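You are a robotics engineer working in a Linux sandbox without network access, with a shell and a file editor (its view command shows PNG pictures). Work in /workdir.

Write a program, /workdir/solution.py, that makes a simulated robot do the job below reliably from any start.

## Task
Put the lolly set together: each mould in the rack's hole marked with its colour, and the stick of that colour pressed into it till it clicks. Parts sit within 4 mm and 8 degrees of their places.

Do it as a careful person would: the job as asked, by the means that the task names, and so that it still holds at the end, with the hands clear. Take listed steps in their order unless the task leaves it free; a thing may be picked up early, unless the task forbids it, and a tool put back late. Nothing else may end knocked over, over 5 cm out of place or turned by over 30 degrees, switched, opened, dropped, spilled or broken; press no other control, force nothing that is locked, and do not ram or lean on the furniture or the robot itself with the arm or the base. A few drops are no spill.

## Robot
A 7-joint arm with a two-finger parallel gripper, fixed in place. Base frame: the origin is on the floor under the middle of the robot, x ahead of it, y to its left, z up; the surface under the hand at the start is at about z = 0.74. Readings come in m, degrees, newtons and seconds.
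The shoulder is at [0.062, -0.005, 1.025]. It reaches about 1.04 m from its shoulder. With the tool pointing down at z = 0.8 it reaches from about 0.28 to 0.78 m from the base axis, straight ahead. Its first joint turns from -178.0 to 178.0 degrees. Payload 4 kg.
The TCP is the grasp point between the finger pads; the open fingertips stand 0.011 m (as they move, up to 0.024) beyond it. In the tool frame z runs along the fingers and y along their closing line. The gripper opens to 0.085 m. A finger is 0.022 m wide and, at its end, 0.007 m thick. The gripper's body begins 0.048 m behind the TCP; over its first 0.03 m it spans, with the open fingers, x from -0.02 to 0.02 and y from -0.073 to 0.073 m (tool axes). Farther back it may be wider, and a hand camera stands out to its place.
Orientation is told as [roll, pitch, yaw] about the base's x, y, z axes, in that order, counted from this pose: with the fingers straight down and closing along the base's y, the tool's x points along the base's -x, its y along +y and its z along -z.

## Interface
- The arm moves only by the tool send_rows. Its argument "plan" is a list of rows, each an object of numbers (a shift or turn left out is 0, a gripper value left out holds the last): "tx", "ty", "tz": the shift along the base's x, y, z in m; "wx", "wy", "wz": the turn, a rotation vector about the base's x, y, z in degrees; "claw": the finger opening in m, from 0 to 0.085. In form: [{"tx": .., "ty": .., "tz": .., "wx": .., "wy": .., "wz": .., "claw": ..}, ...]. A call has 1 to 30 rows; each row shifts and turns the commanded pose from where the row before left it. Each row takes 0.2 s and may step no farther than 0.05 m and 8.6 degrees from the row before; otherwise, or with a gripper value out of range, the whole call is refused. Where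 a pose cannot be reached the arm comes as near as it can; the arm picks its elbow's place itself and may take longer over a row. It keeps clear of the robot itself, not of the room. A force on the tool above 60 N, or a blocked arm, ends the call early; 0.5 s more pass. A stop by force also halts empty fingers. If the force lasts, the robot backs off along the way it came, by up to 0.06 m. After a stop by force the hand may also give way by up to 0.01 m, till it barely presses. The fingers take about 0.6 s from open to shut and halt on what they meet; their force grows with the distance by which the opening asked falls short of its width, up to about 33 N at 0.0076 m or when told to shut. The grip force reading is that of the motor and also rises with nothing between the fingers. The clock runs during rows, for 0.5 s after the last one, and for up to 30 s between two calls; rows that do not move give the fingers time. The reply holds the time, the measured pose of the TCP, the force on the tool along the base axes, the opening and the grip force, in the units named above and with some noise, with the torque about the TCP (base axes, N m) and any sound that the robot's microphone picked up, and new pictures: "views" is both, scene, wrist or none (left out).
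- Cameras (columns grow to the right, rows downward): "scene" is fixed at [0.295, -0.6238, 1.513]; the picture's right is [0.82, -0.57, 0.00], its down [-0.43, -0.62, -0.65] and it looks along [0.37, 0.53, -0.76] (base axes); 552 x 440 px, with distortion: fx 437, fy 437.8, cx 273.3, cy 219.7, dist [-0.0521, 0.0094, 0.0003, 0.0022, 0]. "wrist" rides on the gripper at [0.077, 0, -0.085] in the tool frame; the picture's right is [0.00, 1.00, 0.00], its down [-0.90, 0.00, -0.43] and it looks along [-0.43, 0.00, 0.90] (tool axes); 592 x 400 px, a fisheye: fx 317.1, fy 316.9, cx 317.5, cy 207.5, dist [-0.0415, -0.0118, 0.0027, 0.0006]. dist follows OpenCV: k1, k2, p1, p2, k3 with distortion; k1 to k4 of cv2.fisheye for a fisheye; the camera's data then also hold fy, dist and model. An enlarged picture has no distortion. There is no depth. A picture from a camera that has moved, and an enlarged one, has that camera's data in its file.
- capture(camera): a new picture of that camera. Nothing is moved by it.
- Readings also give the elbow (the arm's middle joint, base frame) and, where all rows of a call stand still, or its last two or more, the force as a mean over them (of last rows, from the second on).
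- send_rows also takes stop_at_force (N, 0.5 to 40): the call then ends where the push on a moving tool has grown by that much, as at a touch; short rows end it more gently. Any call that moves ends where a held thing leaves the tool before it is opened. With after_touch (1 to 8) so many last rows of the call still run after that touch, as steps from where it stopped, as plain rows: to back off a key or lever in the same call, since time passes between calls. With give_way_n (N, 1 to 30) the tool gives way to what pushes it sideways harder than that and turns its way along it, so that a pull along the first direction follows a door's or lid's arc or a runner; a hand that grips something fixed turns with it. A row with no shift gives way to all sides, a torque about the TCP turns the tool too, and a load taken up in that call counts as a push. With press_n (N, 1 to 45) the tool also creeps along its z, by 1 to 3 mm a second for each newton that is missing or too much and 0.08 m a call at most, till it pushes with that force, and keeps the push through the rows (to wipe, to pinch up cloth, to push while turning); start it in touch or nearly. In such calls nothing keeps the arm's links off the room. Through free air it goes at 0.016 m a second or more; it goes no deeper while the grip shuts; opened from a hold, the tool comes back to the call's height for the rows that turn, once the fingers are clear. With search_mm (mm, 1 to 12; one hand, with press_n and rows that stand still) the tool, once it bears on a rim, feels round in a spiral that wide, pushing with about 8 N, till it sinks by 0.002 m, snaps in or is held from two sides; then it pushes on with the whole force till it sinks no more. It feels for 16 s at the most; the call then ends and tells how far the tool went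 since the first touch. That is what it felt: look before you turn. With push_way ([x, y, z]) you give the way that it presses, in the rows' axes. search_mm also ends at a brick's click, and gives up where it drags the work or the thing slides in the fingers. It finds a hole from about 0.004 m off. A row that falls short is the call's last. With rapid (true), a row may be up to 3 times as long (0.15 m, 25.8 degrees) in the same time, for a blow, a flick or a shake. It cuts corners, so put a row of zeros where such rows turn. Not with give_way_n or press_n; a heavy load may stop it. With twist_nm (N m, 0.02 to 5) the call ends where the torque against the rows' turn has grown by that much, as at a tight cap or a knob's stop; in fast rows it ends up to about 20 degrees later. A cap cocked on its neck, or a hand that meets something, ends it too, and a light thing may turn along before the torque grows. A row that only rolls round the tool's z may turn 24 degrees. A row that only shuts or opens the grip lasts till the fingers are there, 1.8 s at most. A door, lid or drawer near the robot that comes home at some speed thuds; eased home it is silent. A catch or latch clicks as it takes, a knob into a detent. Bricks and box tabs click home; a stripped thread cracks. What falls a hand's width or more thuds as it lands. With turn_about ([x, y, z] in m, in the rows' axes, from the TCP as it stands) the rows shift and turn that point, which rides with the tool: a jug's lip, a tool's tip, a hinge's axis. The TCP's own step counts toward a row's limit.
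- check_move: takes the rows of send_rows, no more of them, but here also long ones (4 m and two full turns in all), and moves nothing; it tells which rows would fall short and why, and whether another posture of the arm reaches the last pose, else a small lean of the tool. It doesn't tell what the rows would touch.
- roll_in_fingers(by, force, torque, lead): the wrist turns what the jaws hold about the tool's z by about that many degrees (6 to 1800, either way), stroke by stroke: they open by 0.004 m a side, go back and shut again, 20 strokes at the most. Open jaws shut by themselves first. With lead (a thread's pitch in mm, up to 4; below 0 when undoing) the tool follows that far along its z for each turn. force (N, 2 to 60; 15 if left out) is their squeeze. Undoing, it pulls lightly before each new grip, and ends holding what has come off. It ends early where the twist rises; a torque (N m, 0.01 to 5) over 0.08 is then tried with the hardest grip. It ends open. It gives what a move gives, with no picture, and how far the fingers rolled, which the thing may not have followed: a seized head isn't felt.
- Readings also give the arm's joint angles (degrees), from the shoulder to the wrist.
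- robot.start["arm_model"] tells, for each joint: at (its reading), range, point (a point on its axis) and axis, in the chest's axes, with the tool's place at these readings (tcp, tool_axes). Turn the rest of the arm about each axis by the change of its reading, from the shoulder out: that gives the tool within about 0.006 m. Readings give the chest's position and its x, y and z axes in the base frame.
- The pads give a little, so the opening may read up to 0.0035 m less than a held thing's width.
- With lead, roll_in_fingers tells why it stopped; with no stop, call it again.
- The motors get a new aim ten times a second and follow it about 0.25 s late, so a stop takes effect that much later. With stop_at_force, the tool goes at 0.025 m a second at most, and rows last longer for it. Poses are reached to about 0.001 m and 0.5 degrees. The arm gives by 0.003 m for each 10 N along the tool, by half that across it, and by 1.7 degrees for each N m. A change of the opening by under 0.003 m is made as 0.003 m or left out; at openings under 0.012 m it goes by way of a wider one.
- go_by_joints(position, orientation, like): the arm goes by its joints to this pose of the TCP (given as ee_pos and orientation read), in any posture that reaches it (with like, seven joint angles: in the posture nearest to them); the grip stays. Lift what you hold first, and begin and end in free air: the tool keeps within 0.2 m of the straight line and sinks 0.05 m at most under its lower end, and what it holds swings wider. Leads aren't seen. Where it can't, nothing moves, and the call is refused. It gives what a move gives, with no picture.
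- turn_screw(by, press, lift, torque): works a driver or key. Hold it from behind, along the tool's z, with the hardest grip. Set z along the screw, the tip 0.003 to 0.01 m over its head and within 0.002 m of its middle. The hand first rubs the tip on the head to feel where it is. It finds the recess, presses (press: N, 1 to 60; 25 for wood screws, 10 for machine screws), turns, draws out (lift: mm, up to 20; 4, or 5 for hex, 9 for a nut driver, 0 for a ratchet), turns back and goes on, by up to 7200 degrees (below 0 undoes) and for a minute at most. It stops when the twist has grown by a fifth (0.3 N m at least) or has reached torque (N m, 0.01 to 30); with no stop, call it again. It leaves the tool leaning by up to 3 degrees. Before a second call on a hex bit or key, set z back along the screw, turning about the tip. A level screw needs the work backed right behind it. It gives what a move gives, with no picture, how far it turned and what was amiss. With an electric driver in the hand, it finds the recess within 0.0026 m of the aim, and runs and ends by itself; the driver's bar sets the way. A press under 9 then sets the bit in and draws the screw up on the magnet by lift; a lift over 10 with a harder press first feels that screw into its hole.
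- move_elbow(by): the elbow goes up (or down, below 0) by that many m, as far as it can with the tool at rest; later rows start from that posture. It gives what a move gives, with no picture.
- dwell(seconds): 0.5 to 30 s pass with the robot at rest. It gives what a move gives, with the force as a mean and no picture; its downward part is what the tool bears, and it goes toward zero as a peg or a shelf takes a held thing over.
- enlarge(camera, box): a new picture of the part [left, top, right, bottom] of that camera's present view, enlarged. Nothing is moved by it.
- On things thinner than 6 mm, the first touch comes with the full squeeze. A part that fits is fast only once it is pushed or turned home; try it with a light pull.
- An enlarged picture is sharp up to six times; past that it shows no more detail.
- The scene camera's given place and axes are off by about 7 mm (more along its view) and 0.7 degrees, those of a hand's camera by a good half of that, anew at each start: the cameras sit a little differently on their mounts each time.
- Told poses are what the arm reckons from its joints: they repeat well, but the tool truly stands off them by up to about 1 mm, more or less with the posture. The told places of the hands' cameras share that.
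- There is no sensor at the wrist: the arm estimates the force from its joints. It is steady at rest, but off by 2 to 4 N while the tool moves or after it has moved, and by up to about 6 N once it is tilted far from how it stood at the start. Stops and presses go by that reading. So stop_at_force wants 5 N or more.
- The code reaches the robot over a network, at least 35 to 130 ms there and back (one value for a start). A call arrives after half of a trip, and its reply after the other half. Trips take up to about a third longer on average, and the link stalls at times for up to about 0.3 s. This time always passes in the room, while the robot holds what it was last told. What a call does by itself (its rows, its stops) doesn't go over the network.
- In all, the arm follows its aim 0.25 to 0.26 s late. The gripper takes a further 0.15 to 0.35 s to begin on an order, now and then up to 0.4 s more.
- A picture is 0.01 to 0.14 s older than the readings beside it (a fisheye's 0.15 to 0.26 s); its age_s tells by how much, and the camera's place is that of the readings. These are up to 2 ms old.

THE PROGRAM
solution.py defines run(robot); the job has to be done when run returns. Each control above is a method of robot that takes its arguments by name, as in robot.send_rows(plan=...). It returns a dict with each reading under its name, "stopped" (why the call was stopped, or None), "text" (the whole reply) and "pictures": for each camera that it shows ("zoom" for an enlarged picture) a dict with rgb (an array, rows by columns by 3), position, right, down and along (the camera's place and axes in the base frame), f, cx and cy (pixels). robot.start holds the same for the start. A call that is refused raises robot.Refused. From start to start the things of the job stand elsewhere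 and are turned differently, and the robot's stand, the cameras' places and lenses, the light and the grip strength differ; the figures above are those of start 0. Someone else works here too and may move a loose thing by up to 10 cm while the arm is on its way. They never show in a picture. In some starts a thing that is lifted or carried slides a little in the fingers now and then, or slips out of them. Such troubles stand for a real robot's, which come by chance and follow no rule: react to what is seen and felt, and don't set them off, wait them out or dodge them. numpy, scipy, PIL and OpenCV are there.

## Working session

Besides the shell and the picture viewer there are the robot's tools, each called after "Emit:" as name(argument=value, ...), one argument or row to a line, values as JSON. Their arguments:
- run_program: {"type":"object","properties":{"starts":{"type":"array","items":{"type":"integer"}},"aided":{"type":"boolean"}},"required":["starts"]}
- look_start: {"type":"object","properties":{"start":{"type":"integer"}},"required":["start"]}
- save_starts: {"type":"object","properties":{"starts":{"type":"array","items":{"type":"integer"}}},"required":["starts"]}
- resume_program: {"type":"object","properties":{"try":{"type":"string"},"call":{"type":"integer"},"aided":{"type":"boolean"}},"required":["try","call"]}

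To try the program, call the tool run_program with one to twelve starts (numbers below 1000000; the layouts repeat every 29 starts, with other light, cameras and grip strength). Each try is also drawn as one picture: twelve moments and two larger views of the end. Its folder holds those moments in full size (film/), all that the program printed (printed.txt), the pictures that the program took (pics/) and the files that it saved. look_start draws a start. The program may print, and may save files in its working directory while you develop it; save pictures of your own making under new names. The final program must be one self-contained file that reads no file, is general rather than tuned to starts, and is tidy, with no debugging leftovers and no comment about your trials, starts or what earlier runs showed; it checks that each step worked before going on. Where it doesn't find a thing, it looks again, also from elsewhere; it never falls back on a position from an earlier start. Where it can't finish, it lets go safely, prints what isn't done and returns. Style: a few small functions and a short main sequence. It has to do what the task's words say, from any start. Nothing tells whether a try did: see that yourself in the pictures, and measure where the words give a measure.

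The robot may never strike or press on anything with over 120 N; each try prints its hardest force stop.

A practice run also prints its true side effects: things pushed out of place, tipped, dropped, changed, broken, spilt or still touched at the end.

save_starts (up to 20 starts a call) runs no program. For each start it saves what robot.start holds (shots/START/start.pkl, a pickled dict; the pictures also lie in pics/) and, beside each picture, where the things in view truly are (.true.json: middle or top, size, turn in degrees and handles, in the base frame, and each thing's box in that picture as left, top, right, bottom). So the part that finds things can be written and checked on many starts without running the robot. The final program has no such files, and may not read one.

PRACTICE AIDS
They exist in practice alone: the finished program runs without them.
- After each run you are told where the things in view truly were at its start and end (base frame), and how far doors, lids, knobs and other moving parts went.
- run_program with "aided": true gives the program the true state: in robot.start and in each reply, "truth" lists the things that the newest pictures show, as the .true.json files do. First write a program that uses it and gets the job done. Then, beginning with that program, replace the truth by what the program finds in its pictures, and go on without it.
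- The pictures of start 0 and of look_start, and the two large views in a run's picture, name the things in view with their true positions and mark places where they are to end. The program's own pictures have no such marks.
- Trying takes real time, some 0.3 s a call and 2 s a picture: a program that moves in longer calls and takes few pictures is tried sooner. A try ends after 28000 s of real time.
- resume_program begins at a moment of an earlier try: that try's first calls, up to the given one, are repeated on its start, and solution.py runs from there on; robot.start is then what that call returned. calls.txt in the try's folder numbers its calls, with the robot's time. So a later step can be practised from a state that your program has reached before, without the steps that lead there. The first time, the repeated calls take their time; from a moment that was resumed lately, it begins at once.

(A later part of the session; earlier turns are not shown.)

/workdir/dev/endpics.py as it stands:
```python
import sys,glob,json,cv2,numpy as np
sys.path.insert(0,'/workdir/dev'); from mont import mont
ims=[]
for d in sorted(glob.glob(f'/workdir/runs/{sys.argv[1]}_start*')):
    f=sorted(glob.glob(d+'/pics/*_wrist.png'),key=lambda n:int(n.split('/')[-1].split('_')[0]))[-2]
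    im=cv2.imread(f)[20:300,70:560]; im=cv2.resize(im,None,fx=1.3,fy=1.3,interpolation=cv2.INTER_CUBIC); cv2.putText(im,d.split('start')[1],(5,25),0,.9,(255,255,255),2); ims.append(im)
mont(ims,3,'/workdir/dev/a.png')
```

View /workdir/dev/a.png

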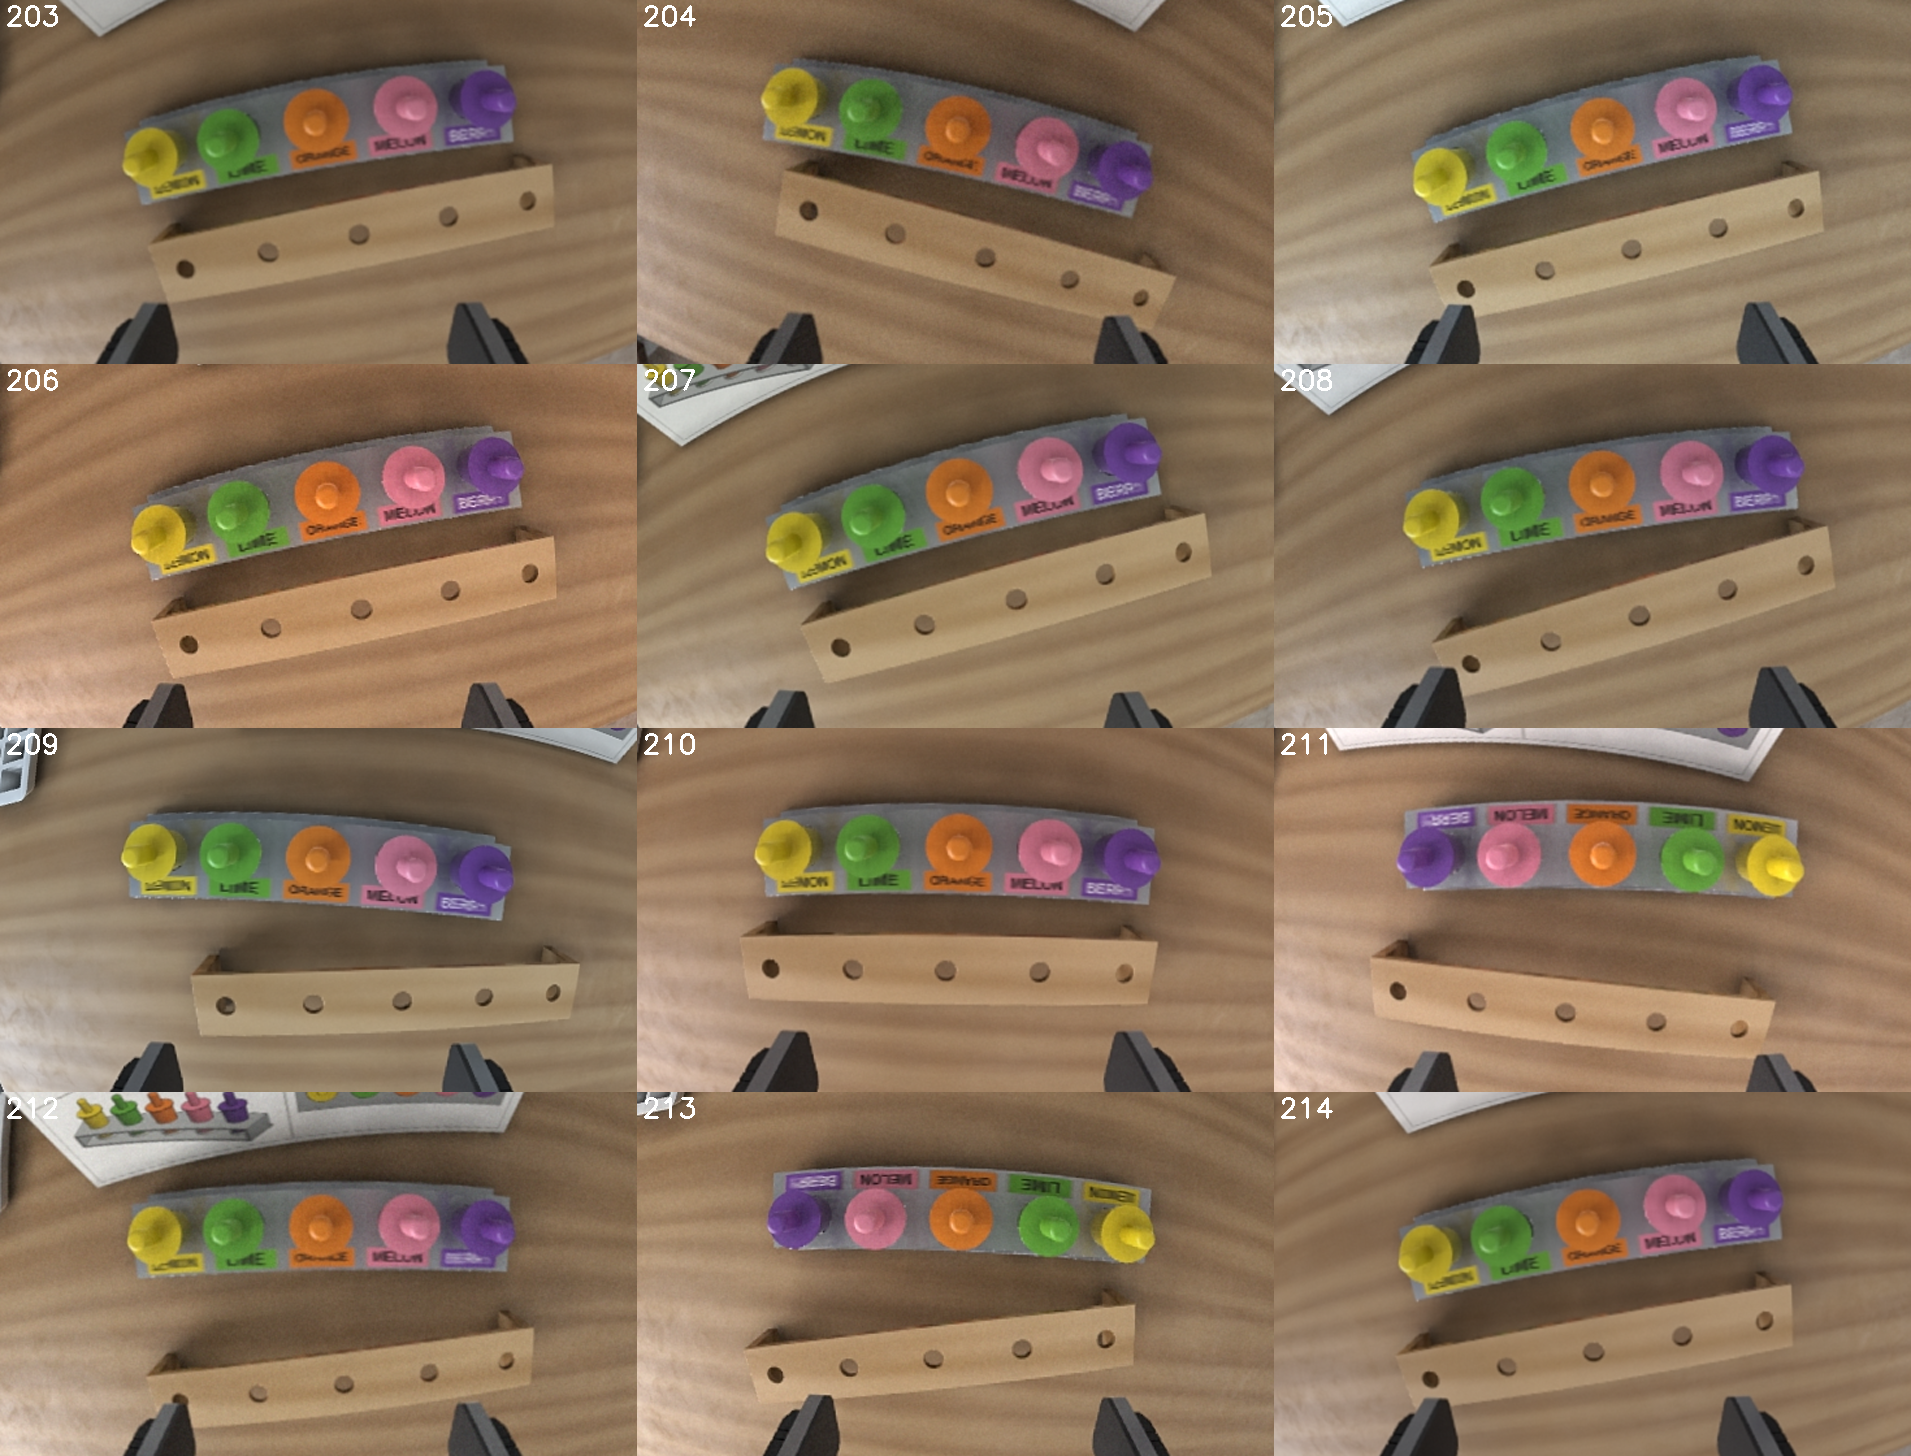

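Emit:
run_program(
  starts=[215,216,217,218,219,220,221,222,223,224,225,226],
)

```text
start 215: the program ran to its end; ended at 666 s after 309 calls; force stops 0; side effects: none; picture: runs/021_start215/film.png
truly, at the start (base frame, m): lolly rack middle [0.655, -0.086, 0.762], turned -78.0 degrees; yellow lolly mould middle [0.425, -0.248, 0.779], turned 150.0 degrees; green lolly mould middle [0.439, -0.063, 0.779], turned 100.0 degrees; orange lolly mould middle [0.497, -0.315, 0.779], turned 74.0 degrees; pink lolly mould middle [0.623, 0.234, 0.779], turned -2.0 degrees; purple lolly mould middle [0.501, 0.224, 0.779], turned 123.0 degrees; yellow lolly stick middle [0.721, 0.063, 0.767], turned -67.0 degrees; green lolly stick middle [0.568, 0.314, 0.767], turned -122.0 degrees; orange lolly stick middle [0.606, -0.38, 0.767], turned 127.0 degrees; pink lolly stick middle [0.747, -0.058, 0.767], turned -57.0 degrees; purple lolly stick middle [0.459, 0.116, 0.767], turned 111.0 degrees; stick drainer middle [0.534, -0.085, 0.772], turned -90.0 degrees; leaflet middle [0.901, -0.135, 0.873], turned -91.0 degrees
truly, at the end (base frame, m): lolly rack middle [0.655, -0.086, 0.762], turned -78.0 degrees; yellow lolly mould middle [0.632, 0.043, 0.785], turned 148.0 degrees; green lolly mould middle [0.645, -0.021, 0.785], turned 50.0 degrees; orange lolly mould middle [0.659, -0.085, 0.785], turned 125.0 degrees; pink lolly mould middle [0.671, -0.149, 0.785], turned -52.0 degrees; purple lolly mould middle [0.685, -0.215, 0.785], turned 18.0 degrees; yellow lolly stick middle [0.632, 0.043, 0.815], turned 164.0 degrees; green lolly stick middle [0.645, -0.021, 0.815], turned -130.0 degrees; orange lolly stick middle [0.659, -0.085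, 0.815], turned -134.0 degrees; pink lolly stick middle [0.671, -0.149, 0.815], turned -98.0 degrees; purple lolly stick middle [0.685, -0.215, 0.815], turned 170.0 degrees; stick drainer middle [0.534, -0.085, 0.772], turned -90.0 degrees; ice cube tray middle [0.899, 0.335, 0.756], turned -6.0 degrees
Looking again, as the green stick slipped out of the fingers.
The lolly set is put together.

start 216: the program ran to its end; ended at 828 s after 377 calls; force stops 0; side effects: none; picture: runs/021_start216/film.png
truly, at the start (base frame, m): lolly rack middle [0.548, 0.427, 0.762], turned -43.0 degrees; yellow lolly mould middle [0.788, 0.377, 0.779], turned -113.0 degrees; green lolly mould middle [0.246, 0.495, 0.779], turned 51.0 degrees; orange lolly mould middle [0.571, 0.111, 0.779], turned -25.0 degrees; pink lolly mould middle [0.32, 0.653, 0.779], turned -105.0 degrees; purple lolly mould middle [0.296, 0.596, 0.779], turned 22.0 degrees; yellow lolly stick middle [0.51, 0.263, 0.767], turned 143.0 degrees; green lolly stick middle [0.433, 0.292, 0.767], turned 55.0 degrees; orange lolly stick middle [0.766, 0.153, 0.767], turned 12.0 degrees; pink lolly stick middle [0.324, 0.351, 0.767], turned -138.0 degrees; purple lolly stick middle [0.393, 0.602, 0.767], turned -38.0 degrees; stick drainer middle [0.473, 0.353, 0.772], turned -45.0 degrees
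truly, at the end (base frame, m): lolly rack middle [0.548, 0.427, 0.762], turned -43.0 degrees; yellow lolly mould middle [0.454, 0.518, 0.785], turned -50.0 degrees; green lolly mould middle [0.502, 0.473, 0.785], turned 48.0 degrees; orange lolly mould middle [0.55, 0.43, 0.785], turned 62.0 degrees; pink lolly mould middle [0.599, 0.384, 0.785], turned -143.0 degrees; purple lolly mould middle [0.648, 0.341, 0.785], turned -18.0 degrees; yellow lolly stick middle [0.454, 0.518, 0.815], turned -6.0 degrees; green lolly stick middle [0.502, 0.473, 0.815], turned -5.0 degrees; orange lolly stick middle [0.55, 0.43, 0.815], turned -45.0 degrees; pink lolly stick middle [0.599, 0.384, 0.815], turned -62.0 degrees; purple lolly stick middle [0.648, 0.341, 0.815], turned -73.0 degrees; stick drainer middle [0.473, 0.353, 0.772], turned -45.0 degrees
Looking again, as the orange mould slipped out of the fingers.
The lolly set is put together.

start 217: the program ran to its end; ended at 656 s after 288 calls; force stops 0; side effects: none; picture: runs/021_start217/film.png
truly, at the start (base frame, m): lolly rack middle [0.651, 0.431, 0.762], turned -53.0 degrees; yellow lolly mould middle [0.753, 0.156, 0.779], turned 129.0 degrees; green lolly mould middle [0.384, 0.509, 0.779], turned -168.0 degrees; orange lolly mould middle [0.692, 0.08, 0.779], turned 26.0 degrees; pink lolly mould middle [0.317, 0.58, 0.779], turned 63.0 degrees; purple lolly mould middle [0.278, 0.279, 0.779], turned 74.0 degrees; yellow lolly stick middle [0.535, 0.165, 0.767], turned 56.0 degrees; green lolly stick middle [0.63, 0.205, 0.767], turned 19.0 degrees; orange lolly stick middle [0.588, 0.065, 0.767], turned 106.0 degrees; pink lolly stick middle [0.77, 0.09, 0.767], turned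 -168.0 degrees; purple lolly stick middle [0.395, 0.263, 0.767], turned -170.0 degrees; stick drainer middle [0.519, 0.246, 0.772], turned -49.0 degrees
truly, at the end (base frame, m): lolly rack middle [0.652, 0.431, 0.762], turned -53.0 degrees; yellow lolly mould middle [0.573, 0.538, 0.785], turned 153.0 degrees; green lolly mould middle [0.614, 0.485, 0.785], turned 142.0 degrees; orange lolly mould middle [0.654, 0.433, 0.785], turned 85.0 degrees; pink lolly mould middle [0.694, 0.38, 0.785], turned 13.0 degrees; purple lolly mould middle [0.734, 0.328, 0.785], turned 117.0 degrees; yellow lolly stick middle [0.573, 0.538, 0.815], turned -57.0 degrees; green lolly stick middle [0.614, 0.485, 0.815], turned -67.0 degrees; orange lolly stick middle [0.654, 0.433, 0.815], turned -164.0 degrees; pink lolly stick middle [0.694, 0.38, 0.815], turned -81.0 degrees; purple lolly stick middle [0.734, 0.328, 0.815], turned -41.0 degrees; stick drainer middle [0.519, 0.246, 0.772], turned -49.0 degrees
The lolly set is put together.

start 218: the program ran to its end; ended at 662 s after 300 calls; force stops 0; side effects: none; picture: runs/021_start218/film.png
truly, at the start (base frame, m): lolly rack middle [0.689, -0.046, 0.762], turned -82.0 degrees; yellow lolly mould middle [0.358, -0.285, 0.779], turned 92.0 degrees; green lolly mould middle [0.722, 0.259, 0.779], turned 86.0 degrees; orange lolly mould middle [0.637, -0.301, 0.779], turned 28.0 degrees; pink lolly mould middle [0.475, 0.281, 0.779], turned -39.0 degrees; purple lolly mould middle [0.64, 0.212, 0.779], turned -64.0 degrees; yellow lolly stick middle [0.446, -0.214, 0.767], turned -116.0 degrees; green lolly stick middle [0.457, -0.024, 0.767], turned 27.0 degrees; orange lolly stick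 middle [0.572, -0.187, 0.767], turned -89.0 degrees; pink lolly stick middle [0.562, -0.442, 0.767], turned -87.0 degrees; purple lolly stick middle [0.454, 0.102, 0.763], turned -104.0 degrees
truly, at the end (base frame, m): lolly rack middle [0.689, -0.046, 0.762], turned -82.0 degrees; yellow lolly mould middle [0.674, 0.086, 0.785], turned 103.0 degrees; green lolly mould middle [0.684, 0.021, 0.785], turned 111.0 degrees; orange lolly mould middle [0.691, -0.045, 0.785], turned 35.0 degrees; pink lolly mould middle [0.7, -0.112, 0.785], turned -50.0 degrees; purple lolly mould middle [0.71, -0.176, 0.785], turned -75.0 degrees; yellow lolly stick middle [0.674, 0.086, 0.815], turned -135.0 degrees; green lolly stick middle [0.684, 0.021, 0.815], turned -138.0 degrees; orange lolly stick middle [0.691, -0.045, 0.815], turned -78.0 degrees; pink lolly stick middle [0.7, -0.112, 0.815], turned -122.0 degrees; purple lolly stick middle [0.71, -0.176, 0.815], turned -140.0 degrees; stick drainer middle [0.534, -0.085, 0.772], turned -90.0 degrees
The lolly set is put together.

start 219: the program ran to its end; ended at 689 s after 315 calls; force stops 0; side effects: none; picture: runs/021_start219/film.png
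truly, at the start (base frame, m): lolly rack middle [0.598, 0.411, 0.762], turned -59.0 degrees; yellow lolly mould middle [0.734, 0.148, 0.779], turned -51.0 degrees; green lolly mould middle [0.43, 0.232, 0.779], turned -155.0 degrees; orange lolly mould middle [0.781, 0.09, 0.779], turned -136.0 degrees; pink lolly mould middle [0.4, 0.302, 0.779], turned -173.0 degrees; purple lolly mould middle [0.221, 0.565, 0.779], turned 18.0 degrees; yellow lolly stick middle [0.78, 0.294, 0.767], turned 126.0 degrees; green lolly stick middle [0.373, 0.554, 0.767], turned 36.0 degrees; orange lolly stick middle [0.641, 0.072, 0.767], turned -176.0 degrees; pink lolly stick middle [0.585, 0.086, 0.767], turned -119.0 degrees; purple lolly stick middle [0.401, 0.626, 0.767], turned 36.0 degrees
truly, at the end (base frame, m): lolly rack middle [0.598, 0.411, 0.762], turned -59.0 degrees; yellow lolly mould middle [0.533, 0.526, 0.785], turned 4.0 degrees; green lolly mould middle [0.566, 0.47, 0.785], turned -82.0 degrees; orange lolly mould middle [0.601, 0.413, 0.785], turned -135.0 degrees; pink lolly mould middle [0.634, 0.356, 0.785], turned -108.0 degrees; purple lolly mould middle [0.667, 0.299, 0.785], turned -7.0 degrees; yellow lolly stick middle [0.533, 0.526, 0.815], turned 86.0 degrees; green lolly stick middle [0.566, 0.47, 0.815], turned -43.0 degrees; orange lolly stick middle [0.601, 0.413, 0.815], turned -165.0 degrees; pink lolly stick middle [0.634, 0.356, 0.815], turned -53.0 degrees; purple lolly stick middle [0.667, 0.299, 0.815], turned -7.0 degrees; stick drainer middle [0.508, 0.318, 0.772], turned -45.0 degrees
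The lolly set is put together.

start 220: the program ran to its end; ended at 783 s after 326 calls; force stops 0; side effects: none; picture: runs/021_start220/film.png
truly, at the start (base frame, m): lolly rack middle [0.681, 0.35, 0.762], turned 135.0 degrees; yellow lolly mould middle [0.849, 0.152, 0.779], turned 138.0 degrees; green lolly mould middle [0.226, 0.511, 0.779], turned -130.0 degrees; orange lolly mould middle [0.65, 0.056, 0.779], turned -7.0 degrees; pink lolly mould middle [0.473, 0.544, 0.779], turned -45.0 degrees; purple lolly mould middle [0.404, 0.473, 0.779], turned 122.0 degrees; yellow lolly stick middle [0.534, 0.218, 0.767], turned -90.0 degrees; green lolly stick middle [0.351, 0.604, 0.767], turned 164.0 degrees; orange lolly stick middle [0.434, 0.311, 0.767], turned 143.0 degrees; pink lolly stick middle [0.368, 0.413, 0.764], turned 6.0 degrees; purple lolly stick middle [0.544, 0.125, 0.767], turned -150.0 degrees; stick drainer middle [0.546, 0.283, 0.772], turned -55.0 degrees
truly, at the end (base frame, m): lolly rack middle [0.681, 0.35, 0.762], turned 135.0 degrees; yellow lolly mould middle [0.771, 0.254, 0.785], turned 137.0 degrees; green lolly mould middle [0.725, 0.301, 0.785], turned -136.0 degrees; orange lolly mould middle [0.678, 0.348, 0.785], turned 66.0 degrees; pink lolly mould middle [0.633, 0.394, 0.785], turned -62.0 degrees; purple lolly mould middle [0.586, 0.442, 0.785], turned 64.0 degrees; yellow lolly stick middle [0.771, 0.254, 0.815], turned -124.0 degrees; green lolly stick middle [0.725, 0.301, 0.815], turned -118.0 degrees; orange lolly stick middle [0.678, 0.348, 0.815], turned -143.0 degrees; pink lolly stick middle [0.633, 0.394, 0.815], turned -62.0 degrees; purple lolly stick middle [0.586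, 0.442, 0.815], turned 165.0 degrees; stick drainer middle [0.546, 0.283, 0.772], turned -56.0 degrees
Looking again, as the pink stick did not go into its place.
The lolly set is put together.

start 221: the program ran to its end; ended at 799 s after 350 calls; force stops 0; side effects: none; picture: runs/021_start221/film.png
truly, at the start (base frame, m): lolly rack middle [0.754, 0.332, 0.762], turned 142.0 degrees; yellow lolly mould middle [0.582, 0.025, 0.779], turned -178.0 degrees; green lolly mould middle [0.524, 0.537, 0.779], turned 61.0 degrees; orange lolly mould middle [0.758, 0.013, 0.779], turned -169.0 degrees; pink lolly mould middle [0.274, 0.528, 0.779], turned -147.0 degrees; purple lolly mould middle [0.41, 0.313, 0.779], turned -29.0 degrees; yellow lolly stick middle [0.55, 0.344, 0.767], turned 21.0 degrees; green lolly stick middle [0.307, 0.428, 0.767], turned -108.0 degrees; orange lolly stick middle [0.603, 0.166, 0.767], turned 155.0 degrees; pink lolly stick middle [0.515, 0.44, 0.767], turned 46.0 degrees; purple lolly stick middle [0.754, 0.17, 0.767], turned 78.0 degrees; stick drainer middle [0.544, 0.282, 0.772], turned -45.0 degrees
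truly, at the end (base frame, m): lolly rack middle [0.754, 0.332, 0.762], turned 142.0 degrees; yellow lolly mould middle [0.856, 0.248, 0.785], turned -117.0 degrees; green lolly mould middle [0.804, 0.29, 0.785], turned 54.0 degrees; orange lolly mould middle [0.752, 0.331, 0.785], turned -133.0 degrees; pink lolly mould middle [0.701, 0.371, 0.785], turned -123.0 degrees; purple lolly mould middle [0.648, 0.412, 0.785], turned -159.0 degrees; yellow lolly stick middle [0.856, 0.248, 0.815], turned -51.0 degrees; green lolly stick middle [0.804, 0.29, 0.815], turned -139.0 degrees; orange lolly stick middle [0.752, 0.331, 0.815], turned -69.0 degrees; pink lolly stick middle [0.701, 0.371, 0.815], turned -118.0 degrees; purple lolly stick middle [0.648, 0.412, 0.815], turned 114.0 degrees; stick drainer middle [0.542, 0.279, 0.772], turned -45.0 degrees; ice cube tray middle [0.505, 0.837, 0.756], turned 39.0 degrees
The lolly set is put together.

start 222: the program ran to its end; ended at 660 s after 288 calls; force stops 0; side effects: none; picture: runs/021_start222/film.png
truly, at the start (base frame, m): lolly rack middle [0.634, 0.071, 0.762], turned -90.0 degrees; yellow lolly mould middle [0.396, -0.077, 0.779], turned 125.0 degrees; green lolly mould middle [0.628, 0.295, 0.779], turned -167.0 degrees; orange lolly mould middle [0.537, -0.232, 0.779], turned 16.0 degrees; pink lolly mould middle [0.453, 0.485, 0.779], turned 85.0 degrees; purple lolly mould middle [0.444, 0.4, 0.779], turned 10.0 degrees; yellow lolly stick middle [0.482, 0.249, 0.767], turned -24.0 degrees; green lolly stick middle [0.493, 0.129, 0.767], turned 104.0 degrees; orange lolly stick middle [0.594, -0.229, 0.767], turned -131.0 degrees; pink lolly stick middle [0.694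, -0.167, 0.767], turned 75.0 degrees; purple lolly stick middle [0.714, -0.045, 0.766], turned 168.0 degrees; stick drainer middle [0.534, 0.115, 0.772], turned -90.0 degrees
truly, at the end (base frame, m): lolly rack middle [0.634, 0.071, 0.762], turned -90.0 degrees; yellow lolly mould middle [0.637, 0.203, 0.785], turned -139.0 degrees; green lolly mould middle [0.637, 0.138, 0.785], turned -154.0 degrees; orange lolly mould middle [0.637, 0.071, 0.785], turned 28.0 degrees; pink lolly mould middle [0.636, 0.006, 0.785], turned 46.0 degrees; purple lolly mould middle [0.635, -0.061, 0.785], turned -3.0 degrees; yellow lolly stick middle [0.637, 0.203, 0.815], turned 24.0 degrees; green lolly stick middle [0.637, 0.138, 0.815], turned 148.0 degrees; orange lolly stick middle [0.637, 0.071, 0.815], turned -65.0 degrees; pink lolly stick middle [0.636, 0.006, 0.815], turned -146.0 degrees; purple lolly stick middle [0.635, -0.061, 0.815], turned -119.0 degrees; stick drainer middle [0.534, 0.115, 0.772], turned -90.0 degrees
The lolly set is put together.

start 223: the program ran to its end; ended at 593 s after 273 calls; force stops 0; side effects: none; picture: runs/021_start223/film.png
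truly, at the start (base frame, m): lolly rack middle [0.695, -0.17, 0.762], turned -66.0 degrees; yellow lolly mould middle [0.407, -0.201, 0.779], turned -139.0 degrees; green lolly mould middle [0.521, 0.253, 0.779], turned -92.0 degrees; orange lolly mould middle [0.489, -0.402, 0.779], turned -29.0 degrees; pink lolly mould middle [0.546, 0.124, 0.779], turned -154.0 degrees; purple lolly mould middle [0.598, 0.194, 0.779], turned 73.0 degrees; yellow lolly stick middle [0.5, -0.142, 0.767], turned 44.0 degrees; green lolly stick middle [0.695, 0.126, 0.767], turned 124.0 degrees; orange lolly stick middle [0.536, -0.053, 0.801], turned -93.0 degrees; pink lolly stick middle [0.475, 0.1, 0.767], turned -59.0 degrees; purple lolly stick middle [0.453, 0.045, 0.767], turned 62.0 degrees; stick drainer middle [0.534, -0.135, 0.772], turned -90.0 degrees; leaflet middle [0.936, -0.14, 0.873], turned -90.0 degrees
truly, at the end (base frame, m): lolly rack middle [0.695, -0.17, 0.762], turned -66.0 degrees; yellow lolly mould middle [0.645, -0.048, 0.785], turned -165.0 degrees; green lolly mould middle [0.67, -0.107, 0.785], turned -140.0 degrees; orange lolly mould middle [0.698, -0.168, 0.785], turned -2.0 degrees; pink lolly mould middle [0.725, -0.229, 0.785], turned -158.0 degrees; purple lolly mould middle [0.751, -0.29, 0.785], turned -1.0 degrees; yellow lolly stick middle [0.645, -0.048, 0.815], turned 180.0 degrees; green lolly stick middle [0.67, -0.107, 0.815], turned 113.0 degrees; orange lolly stick middle [0.698, -0.168, 0.815], turned -91.0 degrees; pink lolly stick middle [0.725, -0.229, 0.815], turned -26.0 degrees; purple lolly stick middle [0.751, -0.29, 0.815], turned 166.0 degrees; stick drainer middle [0.534, -0.135, 0.772], turned -90.0 degrees
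The lolly set is put together.

start 224: the program ran to its end; ended at 553 s after 262 calls; force stops 0; side effects: none; picture: runs/021_start224/film.png
truly, at the start (base frame, m): lolly rack middle [0.637, -0.089, 0.762], turned -92.0 degrees; yellow lolly mould middle [0.551, -0.421, 0.779], turned -40.0 degrees; green lolly mould middle [0.689, 0.249, 0.779], turned -160.0 degrees; orange lolly mould middle [0.73, -0.184, 0.779], turned 107.0 degrees; pink lolly mould middle [0.71, 0.158, 0.779], turned -171.0 degrees; purple lolly mould middle [0.398, 0.012, 0.779], turned 34.0 degrees; yellow lolly stick middle [0.42, -0.19, 0.767], turned 150.0 degrees; green lolly stick middle [0.534, 0.312, 0.767], turned 153.0 degrees; orange lolly stick middle [0.684, -0.408, 0.767], turned 2.0 degrees; pink lolly stick middle [0.479, -0.063, 0.767], turned 49.0 degrees; purple lolly stick middle [0.479, 0.186, 0.767], turned -4.0 degrees
truly, at the end (base frame, m): lolly rack middle [0.637, -0.089, 0.762], turned -92.0 degrees; yellow lolly mould middle [0.646, 0.043, 0.785], turned 18.0 degrees; green lolly mould middle [0.643, -0.023, 0.785], turned 154.0 degrees; orange lolly mould middle [0.64, -0.09, 0.785], turned 97.0 degrees; pink lolly mould middle [0.639, -0.156, 0.785], turned 134.0 degrees; purple lolly mould middle [0.635, -0.221, 0.785], turned -36.0 degrees; yellow lolly stick middle [0.646, 0.043, 0.815], turned 148.0 degrees; green lolly stick middle [0.643, -0.023, 0.815], turned 119.0 degrees; orange lolly stick middle [0.64, -0.09, 0.815], turned -106.0 degrees; pink lolly stick middle [0.639, -0.156, 0.815], turned -143.0 degrees; purple lolly stick middle [0.635, -0.221, 0.815], turned 119.0 degrees; stick drainer middle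 [0.518, -0.155, 0.772], turned -88.0 degrees
The lolly set is put together.

start 225: the program ran to its end; ended at 806 s after 355 calls; force stops 0; side effects: none; picture: runs/021_start225/film.png
truly, at the start (base frame, m): lolly rack middle [0.684, 0.08, 0.762], turned -95.0 degrees; yellow lolly mould middle [0.591, -0.157, 0.779], turned -87.0 degrees; green lolly mould middle [0.605, 0.391, 0.779], turned -42.0 degrees; orange lolly mould middle [0.523, -0.191, 0.779], turned 70.0 degrees; pink lolly mould middle [0.44, 0.316, 0.779], turned 54.0 degrees; purple lolly mould middle [0.529, 0.334, 0.779], turned 12.0 degrees; yellow lolly stick middle [0.495, 0.003, 0.767], turned 21.0 degrees; green lolly stick middle [0.675, 0.331, 0.767], turned -33.0 degrees; orange lolly stick middle [0.643, -0.346, 0.767], turned -56.0 degrees; pink lolly stick middle [0.453, 0.157, 0.767], turned 18.0 degrees; purple lolly stick middle [0.445, 0.223, 0.766], turned -108.0 degrees; stick drainer middle [0.534, 0.087, 0.772], turned -77.0 degrees
truly, at the end (base frame, m): lolly rack middle [0.684, 0.08, 0.762], turned -95.0 degrees; yellow lolly mould middle [0.698, 0.21, 0.785], turned -72.0 degrees; green lolly mould middle [0.693, 0.146, 0.785], turned -100.0 degrees; orange lolly mould middle [0.687, 0.079, 0.785], turned 129.0 degrees; pink lolly mould middle [0.681, 0.013, 0.785], turned 52.0 degrees; purple lolly mould middle [0.676, -0.052, 0.785], turned 5.0 degrees; yellow lolly stick middle [0.698, 0.21, 0.815], turned 77.0 degrees; green lolly stick middle [0.693, 0.146, 0.815], turned 161.0 degrees; orange lolly stick middle [0.687, 0.079, 0.815], turned 101.0 degrees; pink lolly stick middle [0.681, 0.013, 0.815], turned -74.0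 degrees; purple lolly stick middle [0.676, -0.052, 0.815], turned 139.0 degrees; leaflet middle [0.886, -0.049, 0.873], turned -83.0 degrees; stick drainer middle [0.534, 0.087, 0.772], turned -77.0 degrees
Looking again, as something green is not where it was.
The lolly set is put together.

start 226: the program ran to its end; ended at 764 s after 326 calls; force stops 0; side effects: none; picture: runs/021_start226/film.png
truly, at the start (base frame, m): lolly rack middle [0.662, -0.191, 0.762], turned -92.0 degrees; yellow lolly mould middle [0.772, -0.352, 0.779], turned -25.0 degrees; green lolly mould middle [0.474, 0.063, 0.779], turned -109.0 degrees; orange lolly mould middle [0.587, -0.464, 0.779], turned 121.0 degrees; pink lolly mould middle [0.428, 0.163, 0.779], turned 153.0 degrees; purple lolly mould middle [0.575, 0.197, 0.779], turned 39.0 degrees; yellow lolly stick middle [0.752, -0.095, 0.767], turned 100.0 degrees; green lolly stick middle [0.643, 0.07, 0.767], turned -93.0 degrees; orange lolly stick middle [0.485, -0.063, 0.767], turned 172.0 degrees; pink lolly stick middle [0.735, -0.22, 0.767], turned -137.0 degrees; purple lolly stick middle [0.428, -0.168, 0.767], turned 148.0 degrees
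truly, at the end (base frame, m): lolly rack middle [0.662, -0.191, 0.762], turned -92.0 degrees; yellow lolly mould middle [0.67, -0.06, 0.785], turned 33.0 degrees; green lolly mould middle [0.668, -0.125, 0.785], turned -110.0 degrees; orange lolly mould middle [0.664, -0.192, 0.785], turned 161.0 degrees; pink lolly mould middle [0.662, -0.258, 0.785], turned 57.0 degrees; purple lolly mould middle [0.659, -0.323, 0.785], turned 3.0 degrees; yellow lolly stick middle [0.67, -0.06, 0.815], turned 163.0 degrees; green lolly stick middle [0.668, -0.125, 0.815], turned -123.0 degrees; orange lolly stick middle [0.664, -0.192, 0.815], turned 77.0 degrees; pink lolly stick middle [0.662, -0.258, 0.815], turned -164.0 degrees; purple lolly stick middle [0.659, -0.323, 0.815], turned 156.0 degrees; stick drainer middle [0.549, -0.166, 0.772], turned -85.0 degrees
Looking again, as the pink stick slipped out of the fingers.
The lolly set is put together.
```

```bash
cd /workdir; python3 - <<'E'
import numpy as np
D={215:(655,-86,-78,[632,43,645,-21,659,-85,671,-149,685,-215]),216:(548,427,-43,[454,518,502,473,550,430,599,384,648,341]),
217:(652,431,-53,[573,538,614,485,654,433,694,380,734,328]),218:(689,-46,-82,[674,86,684,21,691,-45,700,-112,710,-176]),
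219:(598,411,-59,[533,526,566,470,601,413,634,356,667,299]),220:(681,350,135,[771,254,725,301,678,348,633,394,586,442]),
221:(754,332,142,[856,248,804,290,752,331,701,371,648,412]),222:(634,71,-90,[637,203,637,138,637,71,636,6,635,-61]),
223:(695,-170,-66,[645,-48,670,-107,698,-168,725,-229,751,-290]),224:(637,-89,-92,[646,43,643,-23,640,-90,639,-156,635,-221]),
225:(684,80,-95,[698,210,693,146,687,79,681,13,676,-52]),226:(662,-191,-92,[670,-60,668,-125,664,-192,662,-258,659,-323])}
for s,(x,y,t,p) in D.items():
    t=np.radians(t); u=np.array([np.cos(t),np.sin(t)]); v=np.array([-u[1],u[0]])
    H=np.array([[x,y]+66*i*u+3*v for i in range(-2,3)]); print(s,np.linalg.norm(np.reshape(p,(5,2))-H,axis=1).round(1))
E
python3 dev/endpics.py 021; python3 -c "
import cv2; im=cv2.imread('/workdir/dev/a.png'); cv2.imwrite('/workdir/dev/a.png',cv2.resize(im,None,fx=.7,fy=.7,interpolation=cv2.INTER_AREA))"
```

```text
215 [1.7 0.8 1.1 1.1 0.6]
216 [1.3 1.2 0.8 0.7 2.3]
217 [2.  0.9 0.4 0.2 0.6]
218 [1.  1.7 1.1 1.6 0.5]
219 [0.5 1.1 0.6 0.6 1.6]
220 [1.3 0.6 0.9 1.  0.9]
221 [0.4 1.  1.4 1.1 1.1]
222 [0.  1.  0.  1.4 2. ]
223 [1.  1.7 0.8 0.4 0.8]
224 [1.4 0.7 0.9 1.6 0.4]
225 [1.3 0.6 0.7 1.  0.6]
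226 [0.9 0.7 1.3 1.2 1.4]
```

View /workdir/dev/a.png

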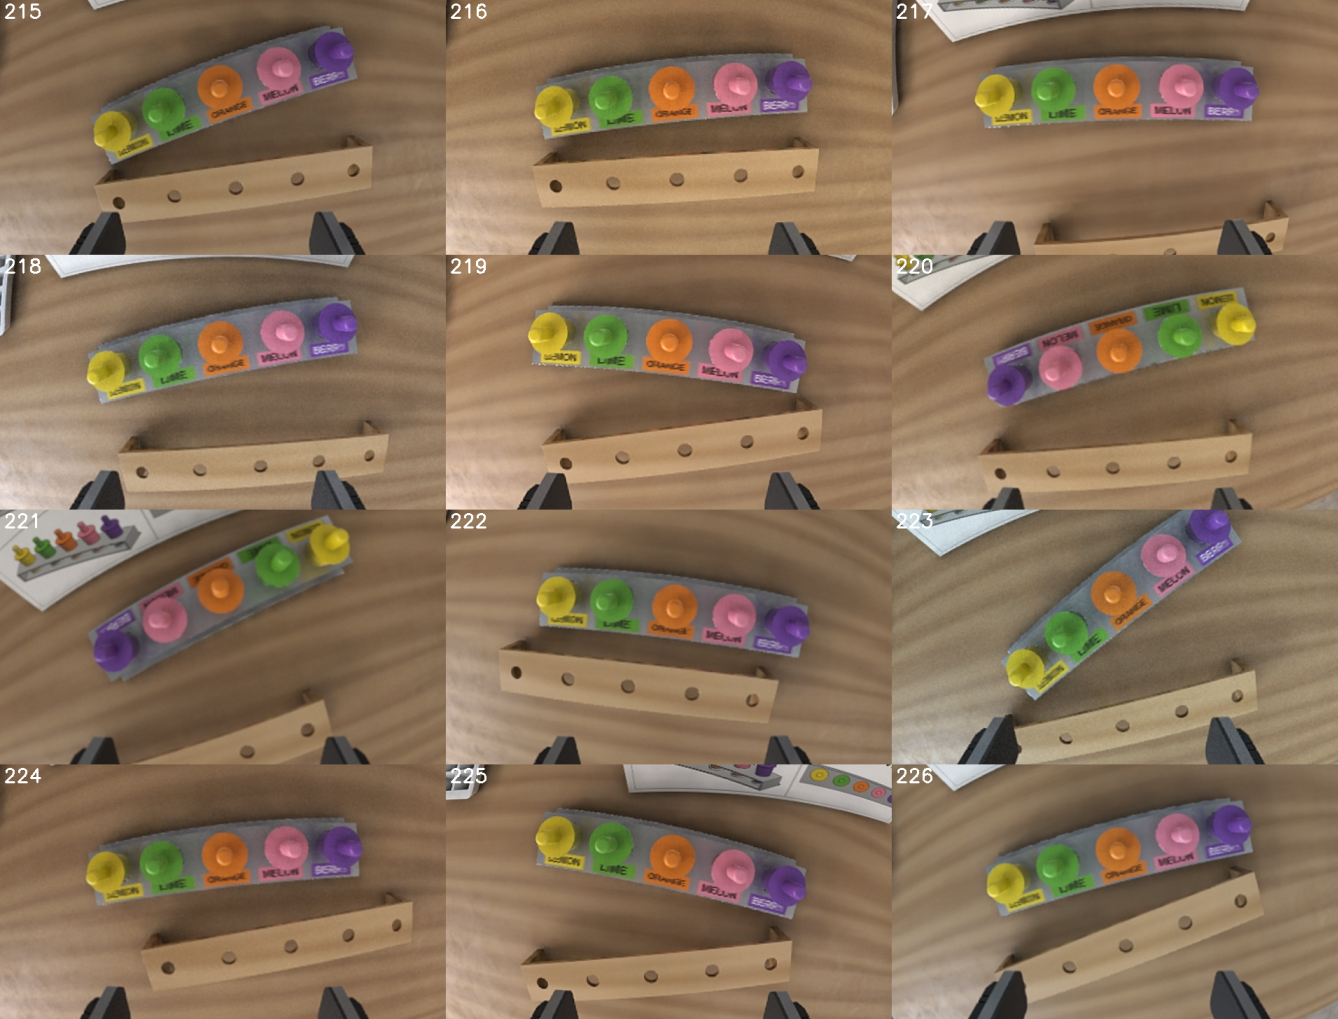

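Emit:
run_program(
  starts=[227,228,229,230,231],
)

```text
start 227: the program ran to its end; ended at 597 s after 270 calls; force stops 0; side effects: none; picture: runs/022_start227/film.png
truly, at the start (base frame, m): lolly rack middle [0.725, -0.009, 0.762], turned 76.0 degrees; yellow lolly mould middle [0.685, -0.405, 0.779], turned 157.0 degrees; green lolly mould middle [0.442, 0.155, 0.779], turned 134.0 degrees; orange lolly mould middle [0.716, -0.281, 0.779], turned -13.0 degrees; pink lolly mould middle [0.694, 0.238, 0.779], turned -175.0 degrees; purple lolly mould middle [0.582, 0.229, 0.779], turned 69.0 degrees; yellow lolly stick middle [0.615, -0.014, 0.767], turned 48.0 degrees; green lolly stick middle [0.545, 0.332, 0.767], turned -129.0 degrees; orange lolly stick middle [0.581, -0.309, 0.767], turned -61.0 degrees; pink lolly stick middle [0.45, -0.126, 0.767], turned -82.0 degrees; purple lolly stick middle [0.421, -0.202, 0.767], turned -159.0 degrees; stick drainer middle [0.534, -0.035, 0.772], turned -90.0 degrees
truly, at the end (base frame, m): lolly rack middle [0.725, -0.009, 0.762], turned 76.0 degrees; yellow lolly mould middle [0.69, -0.136, 0.785], turned -164.0 degrees; green lolly mould middle [0.706, -0.072, 0.785], turned 34.0 degrees; orange lolly mould middle [0.722, -0.007, 0.785], turned -11.0 degrees; pink lolly mould middle [0.738, 0.057, 0.785], turned 149.0 degrees; purple lolly mould middle [0.754, 0.12, 0.785], turned 9.0 degrees; yellow lolly stick middle [0.69, -0.136, 0.815], turned -125.0 degrees; green lolly stick middle [0.706, -0.072, 0.815], turned 78.0 degrees; orange lolly stick middle [0.722, -0.007, 0.815], turned 149.0 degrees; pink lolly stick middle [0.738, 0.057, 0.815], turned -176.0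 degrees; purple lolly stick middle [0.754, 0.12, 0.815], turned 137.0 degrees; stick drainer middle [0.534, -0.035, 0.772], turned -90.0 degrees; ice cube tray middle [0.899, 0.385, 0.756], turned -6.0 degrees
The lolly set is put together.

start 228: the program ran to its end; ended at 596 s after 264 calls; force stops 0; side effects: none; picture: runs/022_start228/film.png
truly, at the start (base frame, m): lolly rack middle [0.376, -0.542, 0.762], turned -126.0 degrees; yellow lolly mould middle [0.082, -0.651, 0.779], turned -176.0 degrees; green lolly mould middle [0.537, -0.237, 0.779], turned 26.0 degrees; orange lolly mould middle [0.279, -0.787, 0.779], turned 108.0 degrees; pink lolly mould middle [0.496, -0.111, 0.779], turned -148.0 degrees; purple lolly mould middle [0.657, -0.339, 0.779], turned 79.0 degrees; yellow lolly stick middle [0.529, -0.455, 0.767], turned 145.0 degrees; green lolly stick middle [0.267, -0.411, 0.767], turned 153.0 degrees; orange lolly stick middle [0.082, -0.513, 0.767], turned 92.0 degrees; pink lolly stick middle [0.181, -0.461, 0.767], turned 81.0 degrees; purple lolly stick middle [0.378, -0.688, 0.767], turned -128.0 degrees; stick drainer middle [0.317, -0.438, 0.772], turned -135.0 degrees
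truly, at the end (base frame, m): lolly rack middle [0.376, -0.542, 0.762], turned -126.0 degrees; yellow lolly mould middle [0.457, -0.438, 0.785], turned -152.0 degrees; green lolly mould middle [0.418, -0.49, 0.785], turned 16.0 degrees; orange lolly mould middle [0.379, -0.543, 0.785], turned 73.0 degrees; pink lolly mould middle [0.34, -0.597, 0.785], turned -150.0 degrees; purple lolly mould middle [0.301, -0.649, 0.785], turned 9.0 degrees; yellow lolly stick middle [0.457, -0.438, 0.815], turned -2.0 degrees; green lolly stick middle [0.418, -0.49, 0.815], turned 59.0 degrees; orange lolly stick middle [0.379, -0.543, 0.815], turned -166.0 degrees; pink lolly stick middle [0.34, -0.597, 0.815], turned -127.0 degrees; purple lolly stick middle [0.301, -0.649, 0.815], turned -116.0 degrees; stick drainer middle [0.317, -0.438, 0.772], turned -135.0 degrees; ice cube tray middle [0.873, -0.399, 0.756], turned -51.0 degrees; leaflet middle [0.643, -0.673, 0.873], turned -135.0 degrees
The lolly set is put together.

start 229: the program ran to its end; ended at 596 s after 269 calls; force stops 0; side effects: none; picture: runs/022_start229/film.png
truly, at the start (base frame, m): lolly rack middle [0.594, 0.464, 0.762], turned 109.0 degrees; yellow lolly mould middle [0.782, 0.324, 0.779], turned -135.0 degrees; green lolly mould middle [0.327, 0.298, 0.779], turned 96.0 degrees; orange lolly mould middle [0.69, 0.24, 0.779], turned -77.0 degrees; pink lolly mould middle [0.44, 0.286, 0.779], turned 57.0 degrees; purple lolly mould middle [0.239, 0.337, 0.779], turned -33.0 degrees; yellow lolly stick middle [0.781, 0.143, 0.767], turned 175.0 degrees; green lolly stick middle [0.539, 0.247, 0.767], turned 40.0 degrees; orange lolly stick middle [0.601,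 0.145, 0.767], turned -21.0 degrees; pink lolly stick middle [0.613, 0.031, 0.767], turned -107.0 degrees; purple lolly stick middle [0.333, 0.407, 0.767], turned 5.0 degrees; stick drainer middle [0.508, 0.318, 0.772], turned -45.0 degrees
truly, at the end (base frame, m): lolly rack middle [0.594, 0.464, 0.762], turned 109.0 degrees; yellow lolly mould middle [0.633, 0.338, 0.785], turned -100.0 degrees; green lolly mould middle [0.613, 0.4, 0.785], turned -24.0 degrees; orange lolly mould middle [0.591, 0.462, 0.785], turned -67.0 degrees; pink lolly mould middle [0.57, 0.525, 0.785], turned -62.0 degrees; purple lolly mould middle [0.548, 0.588, 0.785], turned 90.0 degrees; yellow lolly stick middle [0.633, 0.338, 0.815], turned -89.0 degrees; green lolly stick middle [0.613, 0.4, 0.815], turned -106.0 degrees; orange lolly stick middle [0.591, 0.462, 0.815], turned 111.0 degrees; pink lolly stick middle [0.57, 0.525, 0.815], turned 38.0 degrees; purple lolly stick middle [0.548, 0.588, 0.815], turned -125.0 degrees; stick drainer middle [0.508, 0.318, 0.772], turned -45.0 degrees
The lolly set is put together.

start 230: the program ran to its end; ended at 700 s after 299 calls; force stops 0; side effects: none; picture: runs/022_start230/film.png
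truly, at the start (base frame, m): lolly rack middle [0.607, -0.019, 0.762], turned -102.0 degrees; yellow lolly mould middle [0.737, -0.267, 0.779], turned -147.0 degrees; green lolly mould middle [0.637, 0.225, 0.779], turned -131.0 degrees; orange lolly mould middle [0.656, -0.423, 0.779], turned 124.0 degrees; pink lolly mould middle [0.72, -0.054, 0.779], turned 81.0 degrees; purple lolly mould middle [0.347, 0.174, 0.779], turned 110.0 degrees; yellow lolly stick middle [0.46, -0.094, 0.767], turned 14.0 degrees; green lolly stick middle [0.594, 0.328, 0.767], turned -116.0 degrees; orange lolly stick middle [0.455, -0.01, 0.767], turned 21.0 degrees; pink lolly stick middle [0.472, -0.245, 0.767], turned -101.0 degrees; purple lolly stick middle [0.466, 0.104, 0.767], turned -31.0 degrees; stick drainer middle [0.506, 0.003, 0.772], turned -102.0 degrees; leaflet middle [0.873, 0.019, 0.873], turned -87.0 degrees
truly, at the end (base frame, m): lolly rack middle [0.607, -0.019, 0.762], turned -102.0 degrees; yellow lolly mould middle [0.638, 0.109, 0.785], turned -148.0 degrees; green lolly mould middle [0.623, 0.045, 0.785], turned -142.0 degrees; orange lolly mould middle [0.61, -0.019, 0.785], turned 125.0 degrees; pink lolly mould middle [0.597, -0.084, 0.785], turned 56.0 degrees; purple lolly mould middle [0.582, -0.148, 0.785], turned 94.0 degrees; yellow lolly stick middle [0.638, 0.109, 0.815], turned -124.0 degrees; green lolly stick middle [0.623, 0.045, 0.815], turned 81.0 degrees; orange lolly stick middle [0.61, -0.019, 0.815], turned 111.0 degrees; pink lolly stick middle [0.597, -0.084, 0.815], turned 115.0 degrees; purple lolly stick middle [0.582, -0.148, 0.815], turned -174.0 degrees; stick drainer middle [0.506, 0.003, 0.772], turned -102.0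 degrees
The lolly set is put together.

start 231: the program ran to its end; ended at 610 s after 286 calls; force stops 0; side effects: none; picture: runs/022_start231/film.png
truly, at the start (base frame, m): lolly rack middle [0.638, -0.085, 0.762], turned -90.0 degrees; yellow lolly mould middle [0.738, -0.32, 0.779], turned -59.0 degrees; green lolly mould middle [0.453, 0.177, 0.779], turned 75.0 degrees; orange lolly mould middle [0.532, -0.349, 0.779], turned 135.0 degrees; pink lolly mould middle [0.574, 0.219, 0.779], turned 8.0 degrees; purple lolly mould middle [0.637, 0.311, 0.779], turned 153.0 degrees; yellow lolly stick middle [0.591, -0.337, 0.767], turned -137.0 degrees; green lolly stick middle [0.436, 0.08, 0.767], turned 156.0 degrees; orange lolly stick middle [0.413, -0.266, 0.767], turned 43.0 degrees; pink lolly stick middle [0.722, -0.039, 0.766], turned 156.0 degrees; purple lolly stick middle [0.746, -0.208, 0.767], turned 24.0 degrees; stick drainer middle [0.501, -0.081, 0.772], turned -95.0 degrees
truly, at the end (base frame, m): lolly rack middle [0.638, -0.085, 0.762], turned -90.0 degrees; yellow lolly mould middle [0.642, 0.046, 0.785], turned -5.0 degrees; green lolly mould middle [0.642, -0.019, 0.785], turned 26.0 degrees; orange lolly mould middle [0.642, -0.085, 0.785], turned -176.0 degrees; pink lolly mould middle [0.642, -0.151, 0.785], turned -6.0 degrees; purple lolly mould middle [0.641, -0.218, 0.785], turned 105.0 degrees; yellow lolly stick middle [0.642, 0.046, 0.815], turned 112.0 degrees; green lolly stick middle [0.642, -0.019, 0.815], turned -164.0 degrees; orange lolly stick middle [0.642, -0.085, 0.815], turned -166.0 degrees; pink lolly stick middle [0.642, -0.151, 0.815], turned 166.0 degrees; purple lolly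 stick middle [0.641, -0.218, 0.815], turned -100.0 degrees; stick drainer middle [0.501, -0.081, 0.772], turned -95.0 degrees
The lolly set is put together.
```

```bash
cd /workdir; python3 - <<'E'
import numpy as np
D={227:(725,-9,76,[690,-136,706,-72,722,-7,738,57,754,120]),228:(376,-542,-126,[457,-438,418,-490,379,-543,340,-597,301,-649]),
229:(594,464,109,[633,338,613,400,591,462,570,525,548,588]),230:(607,-19,-102,[638,109,623,45,610,-19,597,-84,582,-148]),
231:(638,-85,-90,[642,46,642,-19,642,-85,642,-151,641,-218])}
for s,(x,y,t,p) in D.items():
    t=np.radians(t); u=np.array([np.cos(t),np.sin(t)]); v=np.array([-u[1],u[0]])
    H=np.array([[x,y]+66*i*u+3*v for i in range(-2,3)]); print(s,np.linalg.norm(np.reshape(p,(5,2))-H,axis=1).round(1))
E
md5sum solution.py runs/020_start203/solution.py runs/021_start215/solution.py runs/022_start231/solution.py; grep -H "Looking" runs/02[012]_start*/printed.txt | cut -c6-; grep -c "The lolly set is put together" runs/02[012]_start*/printed.txt | grep -c ":1"; python3 dev/endpics.py 022; python3 -c "
import cv2; im=cv2.imread('/workdir/dev/a.png'); cv2.imwrite('/workdir/dev/a.png',cv2.resize(im,None,fx=.7,fy=.7,interpolation=cv2.INTER_AREA))"
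```

```text
227 [0.4 0.3 1.3 1.2 0.2]
228 [1.4 0.9 1.  0.4 1.6]
229 [1.2 0.7 1.  0.5 0.3]
230 [0.8 0.7 0.6 0.8 0.9]
231 [1.4 1.  1.  1.  1. ]
88e40c9fada03284aba6ce5321be072d  solution.py
88e40c9fada03284aba6ce5321be072d  runs/020_start203/solution.py
88e40c9fada03284aba6ce5321be072d  runs/021_start215/solution.py
88e40c9fada03284aba6ce5321be072d  runs/022_start231/solution.py
020_start207/printed.txt:Looking again, as the pink mould slipped out of the fingers.
020_start209/printed.txt:Looking again, as the yellow stick slipped out of the fingers.
020_start209/printed.txt:Looking again, as the orange stick slipped out of the fingers.
020_start211/printed.txt:Looking again, as the orange stick slipped out of the fingers.
020_start213/printed.txt:Looking again, as something yellow is not where it was.
020_start214/printed.txt:Looking again, as something orange is not where it was.
021_start215/printed.txt:Looking again, as the green stick slipped out of the fingers.
021_start216/printed.txt:Looking again, as the orange mould slipped out of the fingers.
021_start220/printed.txt:Looking again, as the pink stick did not go into its place.
021_start225/printed.txt:Looking again, as something green is not where it was.
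021_start226/printed.txt:Looking again, as the pink stick slipped out of the fingers.
29
```

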